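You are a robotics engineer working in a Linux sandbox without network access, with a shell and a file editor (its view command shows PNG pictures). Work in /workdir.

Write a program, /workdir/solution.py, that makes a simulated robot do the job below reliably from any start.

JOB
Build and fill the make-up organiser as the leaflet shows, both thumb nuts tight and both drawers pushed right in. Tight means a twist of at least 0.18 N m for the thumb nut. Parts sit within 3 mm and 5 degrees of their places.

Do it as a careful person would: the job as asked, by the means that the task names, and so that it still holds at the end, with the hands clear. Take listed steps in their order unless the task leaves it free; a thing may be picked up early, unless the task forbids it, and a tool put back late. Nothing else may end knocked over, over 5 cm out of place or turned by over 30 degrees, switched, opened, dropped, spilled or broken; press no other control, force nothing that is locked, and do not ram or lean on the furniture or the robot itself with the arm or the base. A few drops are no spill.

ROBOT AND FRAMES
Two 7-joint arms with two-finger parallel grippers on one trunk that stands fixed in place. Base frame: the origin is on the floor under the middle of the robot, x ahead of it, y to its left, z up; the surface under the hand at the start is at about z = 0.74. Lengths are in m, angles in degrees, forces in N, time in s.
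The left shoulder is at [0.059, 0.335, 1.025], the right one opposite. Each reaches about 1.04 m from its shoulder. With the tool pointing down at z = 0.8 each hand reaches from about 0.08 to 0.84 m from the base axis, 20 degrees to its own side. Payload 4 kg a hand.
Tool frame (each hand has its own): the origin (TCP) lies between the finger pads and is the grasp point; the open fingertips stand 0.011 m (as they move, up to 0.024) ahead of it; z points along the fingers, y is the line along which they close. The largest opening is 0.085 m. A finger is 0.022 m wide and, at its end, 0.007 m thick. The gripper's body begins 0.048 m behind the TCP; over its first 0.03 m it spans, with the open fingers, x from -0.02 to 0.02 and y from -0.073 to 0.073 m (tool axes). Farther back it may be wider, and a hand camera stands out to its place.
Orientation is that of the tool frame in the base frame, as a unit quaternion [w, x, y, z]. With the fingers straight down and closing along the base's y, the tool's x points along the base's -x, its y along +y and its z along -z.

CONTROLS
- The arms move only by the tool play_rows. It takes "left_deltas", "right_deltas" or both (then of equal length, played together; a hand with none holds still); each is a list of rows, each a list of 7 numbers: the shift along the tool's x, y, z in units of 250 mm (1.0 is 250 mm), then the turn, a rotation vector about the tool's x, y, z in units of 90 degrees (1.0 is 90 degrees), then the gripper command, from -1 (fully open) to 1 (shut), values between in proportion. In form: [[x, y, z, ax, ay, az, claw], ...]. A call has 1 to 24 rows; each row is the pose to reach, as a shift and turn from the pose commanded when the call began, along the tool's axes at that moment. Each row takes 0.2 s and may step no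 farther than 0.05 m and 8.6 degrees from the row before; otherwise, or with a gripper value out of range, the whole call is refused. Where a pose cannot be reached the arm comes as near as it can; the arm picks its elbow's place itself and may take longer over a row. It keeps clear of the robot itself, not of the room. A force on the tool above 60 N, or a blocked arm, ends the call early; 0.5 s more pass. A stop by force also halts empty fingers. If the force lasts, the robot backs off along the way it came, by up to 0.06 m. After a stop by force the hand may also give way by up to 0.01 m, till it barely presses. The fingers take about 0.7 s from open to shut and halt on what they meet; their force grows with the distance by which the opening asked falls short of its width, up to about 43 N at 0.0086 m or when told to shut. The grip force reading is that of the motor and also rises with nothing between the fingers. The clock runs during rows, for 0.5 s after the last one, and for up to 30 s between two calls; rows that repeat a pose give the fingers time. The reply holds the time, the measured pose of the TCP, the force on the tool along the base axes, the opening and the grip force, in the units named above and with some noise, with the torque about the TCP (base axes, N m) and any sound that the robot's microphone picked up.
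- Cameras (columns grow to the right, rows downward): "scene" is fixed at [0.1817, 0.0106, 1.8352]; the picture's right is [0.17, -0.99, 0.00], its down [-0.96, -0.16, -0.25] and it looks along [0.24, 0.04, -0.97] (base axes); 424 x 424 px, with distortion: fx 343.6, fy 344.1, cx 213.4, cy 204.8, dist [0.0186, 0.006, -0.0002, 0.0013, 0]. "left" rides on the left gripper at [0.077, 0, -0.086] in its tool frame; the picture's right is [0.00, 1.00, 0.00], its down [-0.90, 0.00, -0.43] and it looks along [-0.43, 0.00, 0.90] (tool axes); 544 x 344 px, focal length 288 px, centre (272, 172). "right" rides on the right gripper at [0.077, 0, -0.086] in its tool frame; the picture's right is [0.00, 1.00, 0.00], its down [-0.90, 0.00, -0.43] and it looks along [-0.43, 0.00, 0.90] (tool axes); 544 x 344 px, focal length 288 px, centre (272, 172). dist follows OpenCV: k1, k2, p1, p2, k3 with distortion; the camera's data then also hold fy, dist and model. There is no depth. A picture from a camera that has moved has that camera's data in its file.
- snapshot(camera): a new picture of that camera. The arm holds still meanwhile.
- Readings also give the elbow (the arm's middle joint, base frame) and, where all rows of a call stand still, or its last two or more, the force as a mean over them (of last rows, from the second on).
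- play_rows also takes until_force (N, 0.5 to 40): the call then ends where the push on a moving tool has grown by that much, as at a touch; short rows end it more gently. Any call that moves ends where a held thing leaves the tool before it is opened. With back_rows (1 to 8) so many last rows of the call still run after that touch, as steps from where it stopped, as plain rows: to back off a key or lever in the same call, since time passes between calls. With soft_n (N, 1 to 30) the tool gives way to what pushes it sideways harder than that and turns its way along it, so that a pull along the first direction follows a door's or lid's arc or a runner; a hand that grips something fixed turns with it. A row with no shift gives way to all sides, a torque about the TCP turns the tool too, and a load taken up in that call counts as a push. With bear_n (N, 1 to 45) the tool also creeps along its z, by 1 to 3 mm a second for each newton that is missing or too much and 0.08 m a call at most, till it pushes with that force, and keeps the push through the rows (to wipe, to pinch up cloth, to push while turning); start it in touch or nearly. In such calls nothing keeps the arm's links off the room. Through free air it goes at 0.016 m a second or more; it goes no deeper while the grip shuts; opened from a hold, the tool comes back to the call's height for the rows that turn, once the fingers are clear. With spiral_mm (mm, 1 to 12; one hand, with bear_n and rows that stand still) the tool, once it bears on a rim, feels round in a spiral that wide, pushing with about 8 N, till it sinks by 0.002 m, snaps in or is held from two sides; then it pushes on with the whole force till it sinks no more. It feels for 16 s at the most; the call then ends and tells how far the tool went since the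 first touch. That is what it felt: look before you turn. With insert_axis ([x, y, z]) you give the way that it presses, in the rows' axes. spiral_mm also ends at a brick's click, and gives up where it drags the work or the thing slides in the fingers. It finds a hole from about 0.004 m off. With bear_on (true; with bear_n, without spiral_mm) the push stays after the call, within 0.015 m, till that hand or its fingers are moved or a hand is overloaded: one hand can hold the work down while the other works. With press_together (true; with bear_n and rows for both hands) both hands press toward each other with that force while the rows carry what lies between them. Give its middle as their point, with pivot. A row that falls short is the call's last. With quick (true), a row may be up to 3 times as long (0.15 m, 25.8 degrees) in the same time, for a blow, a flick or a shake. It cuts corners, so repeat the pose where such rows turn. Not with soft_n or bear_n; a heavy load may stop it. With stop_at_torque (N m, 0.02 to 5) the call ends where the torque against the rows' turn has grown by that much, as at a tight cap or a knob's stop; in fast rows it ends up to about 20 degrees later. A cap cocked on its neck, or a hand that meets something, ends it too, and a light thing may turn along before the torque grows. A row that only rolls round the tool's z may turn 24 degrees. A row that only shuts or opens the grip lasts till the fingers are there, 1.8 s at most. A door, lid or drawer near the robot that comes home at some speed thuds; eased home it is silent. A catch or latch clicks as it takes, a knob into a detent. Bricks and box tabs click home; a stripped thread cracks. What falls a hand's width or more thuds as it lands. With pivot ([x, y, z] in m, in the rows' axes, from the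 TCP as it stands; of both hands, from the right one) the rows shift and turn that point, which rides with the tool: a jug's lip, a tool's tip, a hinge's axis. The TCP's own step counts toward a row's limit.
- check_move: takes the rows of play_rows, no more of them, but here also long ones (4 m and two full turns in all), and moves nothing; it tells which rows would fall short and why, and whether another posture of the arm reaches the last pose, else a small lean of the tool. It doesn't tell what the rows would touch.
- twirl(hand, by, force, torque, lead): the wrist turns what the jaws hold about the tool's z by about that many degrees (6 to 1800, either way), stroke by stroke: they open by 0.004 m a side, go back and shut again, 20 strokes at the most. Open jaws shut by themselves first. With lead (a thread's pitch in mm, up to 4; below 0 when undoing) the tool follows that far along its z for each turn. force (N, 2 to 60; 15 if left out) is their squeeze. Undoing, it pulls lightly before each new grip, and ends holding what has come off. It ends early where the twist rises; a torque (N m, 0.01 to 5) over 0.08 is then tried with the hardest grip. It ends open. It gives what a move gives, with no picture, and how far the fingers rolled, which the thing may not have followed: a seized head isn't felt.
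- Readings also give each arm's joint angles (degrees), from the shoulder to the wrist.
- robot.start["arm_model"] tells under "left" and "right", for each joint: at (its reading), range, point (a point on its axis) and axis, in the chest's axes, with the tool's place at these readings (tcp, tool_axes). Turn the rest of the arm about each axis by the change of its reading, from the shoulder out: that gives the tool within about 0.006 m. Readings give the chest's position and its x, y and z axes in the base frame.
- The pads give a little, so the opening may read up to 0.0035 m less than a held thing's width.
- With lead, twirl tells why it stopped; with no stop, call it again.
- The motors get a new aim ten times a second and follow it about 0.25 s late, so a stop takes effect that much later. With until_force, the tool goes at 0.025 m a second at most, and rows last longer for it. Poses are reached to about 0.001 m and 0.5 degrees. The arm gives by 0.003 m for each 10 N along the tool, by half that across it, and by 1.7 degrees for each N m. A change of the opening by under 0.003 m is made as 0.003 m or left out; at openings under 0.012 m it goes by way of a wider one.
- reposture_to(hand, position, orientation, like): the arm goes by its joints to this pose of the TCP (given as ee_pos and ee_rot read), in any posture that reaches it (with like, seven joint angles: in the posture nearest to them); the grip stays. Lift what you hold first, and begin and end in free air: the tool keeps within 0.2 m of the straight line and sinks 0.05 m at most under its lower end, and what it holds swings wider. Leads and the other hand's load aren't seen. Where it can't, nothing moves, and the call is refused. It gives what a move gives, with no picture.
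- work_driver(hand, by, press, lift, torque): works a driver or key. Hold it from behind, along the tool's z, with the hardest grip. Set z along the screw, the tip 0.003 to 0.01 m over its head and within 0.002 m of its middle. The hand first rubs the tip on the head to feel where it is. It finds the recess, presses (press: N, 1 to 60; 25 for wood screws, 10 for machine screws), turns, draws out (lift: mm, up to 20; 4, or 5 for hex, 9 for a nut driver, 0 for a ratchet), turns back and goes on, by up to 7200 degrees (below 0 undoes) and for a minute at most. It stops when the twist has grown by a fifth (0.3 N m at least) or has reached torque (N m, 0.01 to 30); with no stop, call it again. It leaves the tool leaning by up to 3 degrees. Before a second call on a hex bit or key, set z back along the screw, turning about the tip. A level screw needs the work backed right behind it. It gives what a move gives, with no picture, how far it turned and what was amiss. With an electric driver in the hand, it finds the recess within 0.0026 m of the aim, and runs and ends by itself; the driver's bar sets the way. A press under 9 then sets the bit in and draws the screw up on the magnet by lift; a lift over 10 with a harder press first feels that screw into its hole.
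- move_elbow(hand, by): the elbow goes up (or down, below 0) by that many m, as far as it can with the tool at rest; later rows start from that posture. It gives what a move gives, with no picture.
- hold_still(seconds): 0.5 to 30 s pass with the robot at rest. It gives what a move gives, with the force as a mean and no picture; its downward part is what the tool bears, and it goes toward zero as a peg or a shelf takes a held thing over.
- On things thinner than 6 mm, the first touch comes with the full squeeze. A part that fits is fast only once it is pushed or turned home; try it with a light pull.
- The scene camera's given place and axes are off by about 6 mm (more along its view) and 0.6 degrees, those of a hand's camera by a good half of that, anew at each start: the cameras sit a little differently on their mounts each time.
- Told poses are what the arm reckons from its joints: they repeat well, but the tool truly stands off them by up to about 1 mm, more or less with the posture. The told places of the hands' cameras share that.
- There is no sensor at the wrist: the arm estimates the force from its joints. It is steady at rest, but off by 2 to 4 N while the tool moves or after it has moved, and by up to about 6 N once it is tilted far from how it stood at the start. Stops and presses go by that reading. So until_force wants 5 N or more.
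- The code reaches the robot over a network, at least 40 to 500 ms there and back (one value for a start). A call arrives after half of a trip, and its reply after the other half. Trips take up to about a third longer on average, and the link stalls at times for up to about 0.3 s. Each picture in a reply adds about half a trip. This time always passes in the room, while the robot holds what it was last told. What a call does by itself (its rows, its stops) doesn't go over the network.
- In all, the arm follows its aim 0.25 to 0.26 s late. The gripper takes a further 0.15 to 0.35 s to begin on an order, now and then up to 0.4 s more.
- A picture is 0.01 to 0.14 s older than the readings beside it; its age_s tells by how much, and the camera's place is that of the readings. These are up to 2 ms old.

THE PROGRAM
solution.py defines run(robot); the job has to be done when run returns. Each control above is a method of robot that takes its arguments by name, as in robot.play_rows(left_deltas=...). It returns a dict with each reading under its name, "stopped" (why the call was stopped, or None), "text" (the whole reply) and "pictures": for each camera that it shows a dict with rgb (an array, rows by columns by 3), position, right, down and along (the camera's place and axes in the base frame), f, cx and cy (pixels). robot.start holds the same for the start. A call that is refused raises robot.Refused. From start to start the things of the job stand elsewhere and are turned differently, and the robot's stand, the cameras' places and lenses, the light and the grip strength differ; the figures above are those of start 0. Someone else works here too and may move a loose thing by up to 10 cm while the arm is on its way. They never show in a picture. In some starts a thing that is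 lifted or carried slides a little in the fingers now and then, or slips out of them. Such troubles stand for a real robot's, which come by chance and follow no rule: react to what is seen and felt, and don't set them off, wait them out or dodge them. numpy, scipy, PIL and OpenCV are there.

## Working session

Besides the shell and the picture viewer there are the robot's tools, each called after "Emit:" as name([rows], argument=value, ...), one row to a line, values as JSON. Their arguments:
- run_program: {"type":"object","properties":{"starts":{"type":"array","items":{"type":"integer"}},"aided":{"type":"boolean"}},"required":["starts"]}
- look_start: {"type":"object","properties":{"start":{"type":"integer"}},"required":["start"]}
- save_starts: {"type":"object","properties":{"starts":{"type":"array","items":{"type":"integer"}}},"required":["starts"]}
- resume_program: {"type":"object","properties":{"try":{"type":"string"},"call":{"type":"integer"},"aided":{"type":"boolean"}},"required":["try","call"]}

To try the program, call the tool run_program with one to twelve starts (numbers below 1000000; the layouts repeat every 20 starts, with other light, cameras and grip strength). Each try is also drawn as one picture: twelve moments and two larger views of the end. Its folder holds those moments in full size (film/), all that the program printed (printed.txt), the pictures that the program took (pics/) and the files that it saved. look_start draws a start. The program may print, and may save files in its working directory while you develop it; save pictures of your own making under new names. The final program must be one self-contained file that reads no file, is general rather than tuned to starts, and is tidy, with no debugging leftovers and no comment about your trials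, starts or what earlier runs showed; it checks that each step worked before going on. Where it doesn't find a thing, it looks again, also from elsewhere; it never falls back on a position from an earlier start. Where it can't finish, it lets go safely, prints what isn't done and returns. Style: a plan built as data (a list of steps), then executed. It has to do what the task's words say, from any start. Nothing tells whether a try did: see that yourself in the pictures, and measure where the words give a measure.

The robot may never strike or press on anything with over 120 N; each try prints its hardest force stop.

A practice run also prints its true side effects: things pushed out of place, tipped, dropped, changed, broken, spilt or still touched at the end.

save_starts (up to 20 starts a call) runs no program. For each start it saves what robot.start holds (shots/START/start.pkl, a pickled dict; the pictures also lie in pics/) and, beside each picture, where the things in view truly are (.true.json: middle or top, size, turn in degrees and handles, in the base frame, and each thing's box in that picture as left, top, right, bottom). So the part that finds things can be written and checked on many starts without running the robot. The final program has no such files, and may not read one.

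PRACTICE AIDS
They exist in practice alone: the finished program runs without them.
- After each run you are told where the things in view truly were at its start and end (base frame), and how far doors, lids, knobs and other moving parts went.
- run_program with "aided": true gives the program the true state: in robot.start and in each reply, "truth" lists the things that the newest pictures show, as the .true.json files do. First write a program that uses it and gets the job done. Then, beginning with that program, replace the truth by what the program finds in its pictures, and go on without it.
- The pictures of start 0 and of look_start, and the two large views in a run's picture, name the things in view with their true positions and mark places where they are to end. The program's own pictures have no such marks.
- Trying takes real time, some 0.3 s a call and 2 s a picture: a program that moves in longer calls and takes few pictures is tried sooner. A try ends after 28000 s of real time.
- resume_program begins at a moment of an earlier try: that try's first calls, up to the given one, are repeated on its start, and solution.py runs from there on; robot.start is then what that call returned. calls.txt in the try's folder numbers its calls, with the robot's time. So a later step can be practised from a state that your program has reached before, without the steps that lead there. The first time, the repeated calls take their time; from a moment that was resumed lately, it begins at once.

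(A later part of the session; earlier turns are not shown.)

View /workdir/tmp/m.png

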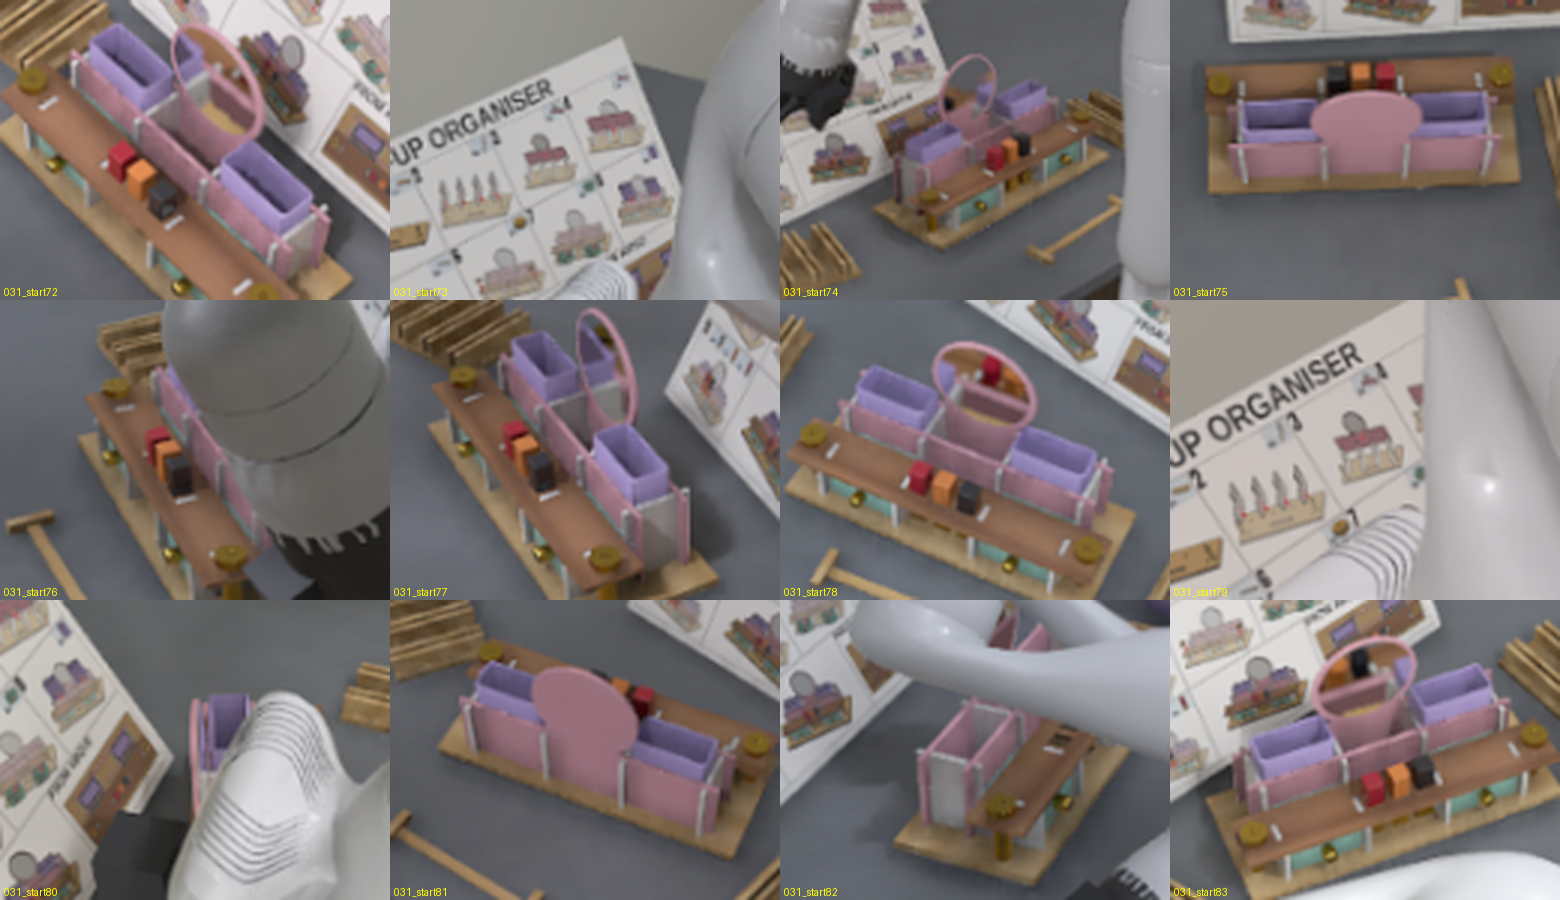

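```bash
cd /workdir && ls && wc -l src/*.py && cat src/k_fitting.py
```

```text
__pycache__
dev_kin.py
devlib.py
dry.py
dump.py
e1.py
e2.py
e3.py
ed.py
ends.py
ev.sh
exp_lib.py
exp_main.py
lg.sh
mk.py
mkdrop.py
mont.py
mv.py
mv2.py
pics
rect.py
runs
shots
solution.py
src
start0
summ.py
t1.py
t10.py
t11.py
t12.py
t13.py
t14.py
t15.py
t16.py
t17.py
t18.py
t19.py
t2.py
t20.py
t21.py
t22.py
t23.py
t24.py
t25.py
t26.py
t27.py
t28.py
t29.py
t3.py
t30.py
t31.py
t32.py
t33.py
t34.py
t35.py
t36.py
t37.py
t38.py
t39.py
t4.py
t40.py
t41.py
t42.py
t43.py
t44.py
t45.py
t46.py
t47.py
t48.py
t49.py
t5.py
t50.py
t51.py
t52.py
t53.py
t54.py
t55.py
t56.py
t57.py
t58.py
t59.py
t6.py
t60.py
t61.py
t62.py
t63.py
t64.py
t65.py
t66.py
t67.py
t68.py
t69.py
t7.py
t70.py
t71.py
t72.py
t73.py
t74.py
t75.py
t76.py
t77.py
t78.py
t8.py
t9.py
tmp
tr.sh
vw.py
x1.py
x2.py
x3.py
x4.py
x5.py
x6.py
x7.py
x8.py
    94 src/a_geom.py
    62 src/b_arm.py
   301 src/c_shapes.py
   274 src/d_fit.py
   165 src/e_rig.py
   330 src/f_find.py
   163 src/g_grips.py
   369 src/h_plan.py
   530 src/j_job.py
   486 src/k_fitting.py
    41 src/z_main.py
  2815 total


# ---------------------------------------------------------------- putting parts in their seats

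SEATED = spread(0.6, 0.6, 0.3, 0.3, 0.3, 0.3)
TIGHT = 0.28
EFFORT = 60
SNUG_TRIES = [(0, 0, yaw) for yaw in (0, 0, 0.5, -0.5, 1, -1)]
LOOSE_TRIES = [(0, 0, 0)] + [(1.3 * x, 1.3 * y, 0) for x, y in ((1, 0), (-1, 0), (0, 1), (0, -1), *product((1, -1), (1, -1)))]


class Step(NamedTuple):
    """A part, its seat on the base and the way from there into free air (mm), how it is put in and how brought home."""
    name: str
    kind: str
    seat: tuple
    way: tuple
    method: str
    finish: str = None
    colour: str = None

    def takes(self, thing):
        return thing.kind == self.kind and self.colour in (None, thing.colour)


class Fitting:
    """One hand brings a part into its seat, while the other hand's camera watches."""

    def __init__(self, job, hand, step, thing, symmetry):
        self.job, self.hand, self.step, self.thing, self.symmetry = job, hand, step, thing, symmetry
        self.arm = job.arms[hand]
        self.cameras = [hand]
        self.felt = False

    def run(self):
        """Do what is left to do, also after a mishap."""
        if self.thing.holder == self.hand:
            try:
                self.hover()
                self.review_walls()
                getattr(self, self.step.method)()
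            except Trouble:
                if not (self.job.has_lost(self.hand) and self.is_guided()):
                    self.withdraw()
                    raise
                self.job.release(self.hand, self.job.base)
                self.inspect()
            checkpoint(self.job, "let go " + self.step.name)  #dbg
        if self.step.finish:
            getattr(self, self.step.finish)()
        self.confirm()

    def seat(self):
        return self.job.base.pose @ at(*self.step.seat)

    def home(self):
        """The part's pose on the base once it is in its seat."""
        return at(*self.step.seat) @ self.symmetry

    def tool(self, away):
        """The tool's pose when the part is `away` from its seat."""
        return self.seat() @ away @ self.symmetry @ inv(self.thing.pose)

    def away(self):
        """Where the part is, as seen from its seat."""
        return inv(self.seat()) @ self.thing.placed(self.job.rig.tools()) @ inv(self.symmetry)

    def height(self, x=0):
        """How many mm the part is above its seat, at this place along it."""
        return apply(self.away(), (x * MM, 0, 0))[2] / MM

    def is_guided(self):
        """Whether the part is so far in that it stays on its way without the hand."""
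        return np.linalg.norm(self.away()[:3, 3]) / MM < np.linalg.norm(self.step.way[1]) - 8

    def hover(self):
        """Bring the part to the outer end of its way, and the other hand's camera to where it sees that."""
        job, other = self.job, other_hand(self.hand)
        tools = [self.tool(at(*offset)) for offset in self.step.way]
        inner, outer = tools[0], tools[-1]
        tools.append(inner @ shift(z=-BACK))
        job.make_room(self.hand, tools)
        job.travel(self.hand, moved(outer, 0.012 * UP))
        if job.watch(other, self.thing, [inner @ self.thing.pose, outer @ self.thing.pose], tools):
            self.cameras = [other, self.hand]

    def review_walls(self):
        """Make sure that the walls stand as they were put, as long as no panel holds them."""
        job, walls = self.job, list(self.job.seated.values())
        if walls and all(wall.thing.kind == "wall" for wall in walls):
            views = job.look(*self.cameras)
            self.track_base(views)
            for wall in walls:
                if job.strays.count(wall.thing) < 3 and in_sight(wall.thing, views, job.things):
                    if wall.judge(views) < 0.45 or not wall.is_home():
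                        wall.give_up()
                        raise Trouble(f"{wall.step.name} doesn't stand as it was put")
                    wall.thing.pose = wall.home()

    def withdraw(self):
        """Take a part that is still held back out along its way."""
        if self.thing.holder == self.hand and not self.job.has_lost(self.hand) and np.linalg.norm(self.away()[:3, 3]) < 0.12:
            way = np.array(self.step.way) * MM
            for start, end in zip(way, way[1:]):
                left = max((end - self.away()[:3, 3]) @ unit(end - start), 0)
                self.arm.feel(moved(self.arm.aimed(), self.seat()[:3, :3] @ unit(end - start) * left), 15)

    def track_base(self, views):
        job, base = self.job, self.job.base
        riders = [rider for rider in job.riders(base) if rider is not self.thing]
        last = base.pose
        share = fit({base: SLID}, views, job.things, (4, 3, 2, 1.5), riders=riders)[base]
        if share < 0.65:
            starts = [last @ flat(x * MM, y * MM, 0, yaw) for x, y, yaw in product((-5, 0, 5), (-5, 0, 5), (-2, 0, 2))]
            share = best_fit(base, [base.pose] + starts, SLID, views, job.things, riders=riders)
        log("   base", round(share, 2), md(inv(last) @ base.pose))  #dbg
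        if share < 0.5:
            base.pose = last
            job.doubt(base)
            raise Trouble("the base isn't where it was")

    def measure(self):
        views = self.job.look(*self.cameras)
        self.track_base(views)
        self.job.measure(self.hand, views, over_base=True)

    def advance(self, away):
        """Set the part on course, then move it on to `away` or till it meets something."""
        goal, now = self.tool(away), self.arm.aimed()
        left = (now - goal)[:3, 3] @ self.seat()[:3, :3]
        left = left * (np.abs(left) == np.abs(left).max())
        first = moved(goal, self.seat()[:3, :3] @ (left - np.clip(left, -0.002, 0.002)))
        rows = np.concatenate([between(now, first, 0.003), between(first, goal, 0.003)])
        stopped = self.arm.play(rows, free=away[2, 3] > 0.012, until_force=5)
        log("   advance", md(away)[:3], "stopped" if stopped else "", md(self.away()), self.arm.reading("ft_force"))  #dbg

    def feel_in(self):
        """Feel round for the opening, bearing on the rim."""
        self.arm.spiral(8, 2)
        log("   spiral", md(self.away()), self.arm.reading("ft_force"))  #dbg

    def lower(self, offset, slack=2.2):
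        """Lower the part to `offset` (mm); where it lands on a rim, feel for the opening."""
        enough, snug = max(offset[2], 0) + slack, self.thing.kind != "cup"
        for x, y, yaw in SNUG_TRIES if snug else LOOSE_TRIES:
            self.measure()
            if self.height() > enough:
                self.advance(at(*offset) @ at(x, y, 0) @ turn("z", yaw * 0.06 / max(self.thing.shape.radius, 0.06)))
            landed = self.height()
            if landed > enough and snug:
                self.feel_in()
            if self.height() < enough:
                return
            if offset[2] < 0 and self.is_guided() and self.height() > landed - 6 and self.settles():
                return
            self.arm.go(moved(self.arm.pose(), 0.006 * UP))
        raise Trouble(f"the {self.step.name} doesn't go in")

    def settles(self):
        """Open the fingers and see whether the part is home without them; if not, they take it again."""
        thing, held = self.thing, self.thing.pose
        self.arm.jaws(self.job.holds[self.hand].grip.opening * MM)
        thing.holder, thing.pose = self.job.base, at(*self.step.seat) @ self.away() @ self.symmetry
        home = False
        with suppress(Trouble):
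            home = self.inspect() > 0.5 and self.is_home()
        log("   settles", home)  #dbg
        thing.holder, thing.pose = self.hand, inv(self.arm.pose()) @ thing.placed() if home else held
        if not home:
            self.arm.jaws(0)
        return home

    def insert(self):
        """Lower the part down its way and let go."""
        for offset in self.step.way[::-1]:
            if self.height() > offset[2] + 2.2:
                self.lower(offset)
        self.job.release(self.hand, self.job.base)

    def lay(self):
        """Thread the deck onto the stud by the hand, swing its far end onto the other stud, and lower it."""
        end = STUD_X * np.sign((self.symmetry @ inv(self.thing.pose))[0, 3])

        def ends(near, far):
            """The deck with its holes at these (y, z) from their seats."""
            slope_y, slope_z = np.degrees(np.subtract(near, far) / (2 * end))
            return at(end, *near) @ turn("z", slope_y) @ turn("y", -slope_z) @ at(-end, 0, 0)

        def swing(near, far, width):
            rows = [self.tool(ends((0, near), (width * share, far))) for share in (-1, -0.5, 0, 0.5, 1, 1, 0.5, 0, -0.5, -1, -1, 0)]
            self.arm.play(rows, free=False)

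        for near, far in (((-4, 42), (-4, 42)), ((-4, 26), (-5, 29)), ((0, 21), (-3, 26)), ((0, 10), (-3, 20))):
            self.measure()
            self.advance(ends(near, far))
        if self.height(end) > 13:
            self.feel_in()
        for width in (3, 4, 5, 6):
            if self.height(end) > 13:
                raise Trouble("the deck doesn't go over the stud")
            swing(9, 16 - width, width)
            self.measure()
            log("   ends", self.height(end), self.height(-end))  #dbg
            if self.height(-end) < 17.5 - width:
                break
        else:
            raise Trouble("the deck doesn't go over the far stud")
        self.advance(ends((0, -1), (0, -2)))
        if self.height(end) > 2.2:
            self.feel_in()
        self.measure()
        log("   ends", self.height(end), self.height(-end))  #dbg
        if self.height(-end) > 2.2:
            swing(0, -3, 2)
        self.job.release(self.hand, self.job.base)

    def thread(self):
        """Set the nut on its stud."""
        for offset in self.step.way[:0:-1]:
            self.lower(offset)
        self.lower((0, 0, 5), 4.5)
        self.arm.jaws(0.036)
        self.thing.holder, self.thing.pose = self.job.base, self.home()

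    def tighten(self):
        """Spin the nut down till it is tight."""
        arm = self.arm
        self.job.park(other_hand(self.hand))
        self.cameras = [self.hand]
        for _ in range(8):
            yaw = yaw_of(inv(self.seat()) @ arm.aimed())
            arm.jaws(max(arm.gap(), 0.032))
            arm.go(self.seat() @ flat(0, 0, 0.0055 + fingertip(0.026), yaw) @ turn("x", 180))
            reason = arm.twirl(720, lead=1.0, torque=TIGHT)
            self.felt = bool(reason) and "torque asked" in reason
            seen = self.inspect() > 0.3
            if self.felt or not seen:
                break
        arm.go(arm.aimed() @ shift(z=-BACK))
        if seen and not self.felt:
            if self.height() > 5:
                self.give_up()
            raise Trouble(f"the {self.step.name} doesn't get tight")

    def slide(self):
        """Start the drawer in its bay and let go of it."""
        inner, mouth, above = np.array(self.step.way)
        for offset in (above, mouth):
            self.measure()
            self.advance(at(*offset))
        for x, z in ((0, 0), (0, -0.7), (0, 0.7), (0.8, 0), (-0.8, 0), (0, -1.4)):
            self.measure()
            self.advance(at(*mouth + (x, 10, z)))
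            self.measure()
            if self.away()[1, 3] / MM > mouth[1] + 8:
                break
            self.advance(at(*mouth))
        else:
            raise Trouble(f"{self.step.name} doesn't go into its bay")
        self.advance(at(*inner))
        self.measure()
        self.job.release(self.hand, self.job.base)

    def push(self):
        """Push the drawer by its knob, with shut fingers, till it stops."""
        job, pushes = self.job, pushes_of("drawer")
        clear = min(self.away()[1, 3] / MM, 0) - 4
        berth = Berth(self.seat(), np.array([(0, -MM, 0), (0, clear * MM, 0)]) @ self.seat()[:3, :3].T)
        costs = np.array([job.planner.rate(hand, self.thing, pushes, berth) + (hand != self.hand) for hand in HANDS])
        if not np.isfinite(costs).any():
            raise Trouble(f"no hand gets at the knob of {self.step.name}")
        (side, index), = cheapest(costs, 1)
        hand, push = HANDS[side], pushes[index].pose
        arm = job.arms[hand]
        arm.jaws(0)
        job.make_room(hand, [self.seat() @ push])
        job.travel(hand, self.seat() @ at(0, clear, 0) @ push)
        log("   push", hand, md(push), md(self.away()))  #dbg
        for force in (5, 6, 8, 11):
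            arm.feel(self.seat() @ at(0, 3, 0) @ push, force)
            pushed = arm.pose() @ inv(push)
            log("   pushed", md(inv(self.seat()) @ pushed), arm.reading("ft_force"))  #dbg
            if (inv(self.seat()) @ pushed)[1, 3] > -0.0008:
                break
        arm.go(arm.pose() @ inv(push) @ at(0, -8, 0) @ push)
        arm.go(arm.aimed() @ shift(z=-BACK))
        self.track_base(job.look(*self.cameras))
        depth = (inv(self.seat()) @ pushed)[1, 3] / MM
        self.thing.pose = at(*self.step.seat) @ at(0, min(depth, 0), 0)
        if depth < -1.5:
            raise Trouble(f"{self.step.name} sticks")
        self.felt = depth < 2.4

    def inspect(self):
        views = self.job.look(*self.cameras)
        self.track_base(views)
        return self.judge(views)

    def judge(self, views):
        """Fit the part, let go of, to views: in its seat, unless another pose fits clearly better.

        Gives the share of its edges that were found.
        """
        thing, home, last = self.thing, self.home(), self.thing.pose
        share = best_fit(thing, [home], SEATED, views, self.job.things, (3, 2, 1.5))
        seated, outward = thing.pose, unit(np.subtract(self.step.way[1], self.step.way[0]))
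        starts = [last] + [at(*outward * distance) @ home for distance in (3, 6, 9, 12)]
        starts += [home @ turn("y", lean) for lean in (-4, 4) if thing.kind == "wall"]
        other = best_fit(thing, starts, JOLTED, views, self.job.things) if share < 0.88 else 0
        log("   inspect", self.step.name, round(share, 2), round(other, 2), md(self.away()))  #dbg
        if other > max(share + 0.12, 0.6):
            return other
        thing.pose = seated
        return share

    def is_home(self):
        away, shape = self.away(), self.thing.shape
        feet = shape.corners[shape.corners[:, 2] == shape.low[2]]
        lean = 2.5 if self.thing.kind == "wall" else 4
        return ((apply(away, feet) - feet)[:, 2].max() < 0.0026 and away[2, 2] > np.cos(np.radians(lean))
                and np.linalg.norm((apply(away, shape.middle) - shape.middle)[:2]) < 0.004)

    def confirm(self):
        """Make sure that the part sits in its seat, with looks from elsewhere if the first leaves doubt."""
        job, thing = self.job, self.thing
        for hand in (None, self.hand, other_hand(self.hand)):
            if hand and job.watch(hand, thing, [thing.placed()]):
                self.cameras = [hand]
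            seen = self.inspect() > 0.5
            if (seen or self.felt) and self.is_home():
                thing.pose = self.home()
                if thing.kind == "cup" and thing in job.sureness:
                    self.check_mouth()
                job.seated[self.step.name] = self
                return
        if not (seen and self.step.finish):
            self.give_up()
        raise Trouble(f"the {self.step.name} doesn't sit in its place")

    def check_mouth(self):
        """Look into a cup that had tumbled, to see that it stands with its mouth up."""
        try:
            self.job.check_way_round(self.thing, self.job.look_at_end(self.hand, self.thing))
        except Trouble:
            self.give_up()
            raise

    def give_up(self):
        self.job.seated.pop(self.step.name, None)
        self.job.lose(self.thing)


class Job(Handling):
    """Works through the steps of a plan."""

    def __init__(self, robot):
        super().__init__(robot)
        self.seated = {}
        self.fitting = None

    def memory(self):  #dbg
        ix = lambda t: self.things.index(t) if t in self.things else None; ft = lambda f: (f.hand, f.step.name, ix(f.thing), f.symmetry, f.cameras)  #dbg
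        return dict(holds={h: (tuple(g.grip), g.pose, 1) for h, g in self.holds.items()}, area=self.planner.area, seated={k: ix(f.thing) for k, f in self.seated.items()}, doubted=[ix(t) for t in self.doubted], strays=[ix(t) for t in self.strays], origins={ix(t): p for t, p in self.origins.items()}, fitting=self.fitting and ft(self.fitting))  #dbg

    def left_of(self, plan):
        return [step for step in plan if step.name not in self.seated]

    def carry_out(self, plan):
        """Work on the first step that isn't done, by as many changes of grip and fresh starts as it takes."""
        effort = Counter()
        while self.left_of(plan):
            step = self.left_of(plan)[0]
            if not effort[step]: checkpoint(self, step.name)  #dbg
            effort[step] += 1
            if effort[step] > EFFORT:
                raise Trouble(f"the {step.name} doesn't get to its place")
            try:
                self.settle_doubts()
                self.work_on(step)
            except Trouble as trouble:
                log("!! trouble", trouble)  #dbg
                checkpoint(self, "trouble")  #dbg
                effort[step] += 4
                if effort[step] >= EFFORT:
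                    raise
                self.recover()

    def work_on(self, step):
        """Do the next thing that brings a step on."""
        if self.fitting and self.fitting.step is step and self.fitting.thing.holder is self.base:
            return self.fitting.run()
        berth = Berth(self.base.pose @ at(*step.seat), np.array(step.way) * MM @ self.base.pose[:3, :3].T)
        hand = next((hand for hand in HANDS if self.load(hand)), None)
        if hand is None:
            return self.fetch(step, berth)
        thing = self.load(hand)
        if not step.takes(thing) or self.planner.is_blocked(thing, berth):
            return self.put_aside(hand) if thing.kind in STANDERS else self.let_go(hand)
        grip, start = self.holds[hand].grip._replace(pose=inv(thing.pose)), thing.placed(self.rig.tools())
        target = (self.planner.seating(hand, thing, grip, start, berth)
                  or self.planner.detour(hand, thing, grip, start, self.planner.offers(thing, berth)))
        if target is None:
            self.planner.failed_grips.append((thing, self.holds[hand].grip))
            spot = (thing in self.strays or not grip.firm) and self.planner.open_spot(hand, thing, grip, start)
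            if spot:
                self.set_down(hand, spot)
                self.lose(thing)
            self.let_go(hand)
            raise Trouble(f"the {step.kind} can't be brought to its place in this grip")
        if isinstance(target, Meeting):
            self.hand_over(hand, target)
        elif target.way is LIFT:
            self.set_down(hand, target)
        else:
            checkpoint(self, "held " + step.name)  #dbg
            self.fitting = Fitting(self, hand, step, thing, inv(berth.pose) @ target.pose)
            self.fitting.run()

    def fetch(self, step, berth):
        """Pick up a part for a step, one that has gone astray first; else what is in its way."""
        loose = [thing for thing in self.things if step.takes(thing) and thing.holder is not self.base]
        if not loose:
            thing = next(thing for thing in self.missing if step.takes(thing))
            self.missing.remove(thing)
            self.things.append(thing)
            self.doubt(thing)
            raise Trouble(f"the {step.kind} is nowhere to be seen")
        for group in [[thing] for thing in loose if thing in self.strays] + [loose] + [[thing] for thing in loose]:
            choice = self.planner.fetching(group, berth) or len(group) == 1 and self.clearing(group[0], berth)
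            if choice:
                return self.pick(*choice)
        for thing in loose:
            choice = thing.holder is None and self.planner.shifting(thing)
            if choice:
                return self.pick(*choice)
            choice = thing.holder is None and self.planner.dragging(thing)
            if choice:
                return self.drag(thing, *choice)
        self.doubt(loose[0].holder or loose[0])
        raise Trouble(f"there is no way to bring a {step.kind} to its place")

    def clearing(self, thing, berth):
        """Which hand is to pick up which loose thing that keeps a part from its seat, and in which grip; or None."""
        planner, ends = self.planner, (thing.placed(), berth.pose)
        loose = [other for other in self.standers() if other is not thing]
        loose.sort(key=lambda other: min(separation(other.shape, other.pose[None], thing.shape, end, 1)[0] for end in ends))
        planner.ignored, culprits = loose[:5], []
        for other in loose[:5][::-1] if planner.fetching([thing], berth) else []:
            planner.ignored.remove(other)
            if not planner.fetching([thing], berth):
                planner.ignored.append(other)
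                culprits.append(other)
        planner.ignored = []
        for other in culprits:
            grips = grips_of(other.kind)
            costs = np.array([planner.rate_takings(hand, other, grips) for hand in HANDS])
            for side, index in cheapest(costs, 1):
                return HANDS[side], other, grips[index]
        return None

    def put_aside(self, hand):
        """Stand what a hand holds on a free spot, well away from the organiser and from where it stood."""
        thing = self.load(hand)
        grip, start = self.holds[hand].grip._replace(pose=inv(thing.pose)), thing.placed(self.rig.tools())
        shunned = np.vstack([apply(self.base.pose, [(x, -0.07, 0) for x in (-0.12, 0, 0.12)]), self.origins[thing][:3, 3]])
        berth = self.planner.spot(hand, thing, grip, start, [(hand, grip)], shunned)
        if berth is None:
            raise Trouble(f"there is no free spot for the {thing.kind}")
        self.set_down(hand, berth)

    def let_go(self, hand):
        """Put down what a hand holds: where it came from, else on a free spot, else on what is below it."""
        for way in (lambda: self.set_down(hand, Berth(self.origins[self.load(hand)], LIFT)), lambda: self.put_aside(hand)):
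            if self.load(hand):
                with suppress(Trouble):
                    way()
        if self.load(hand):
            self.leave_below(hand)

    def stand_down(self):
        """Leave both hands empty and clear of everything."""
        for hand in HANDS:
            with suppress(Trouble):
                self.recover()
                self.let_go(hand)
                self.park(hand)
```

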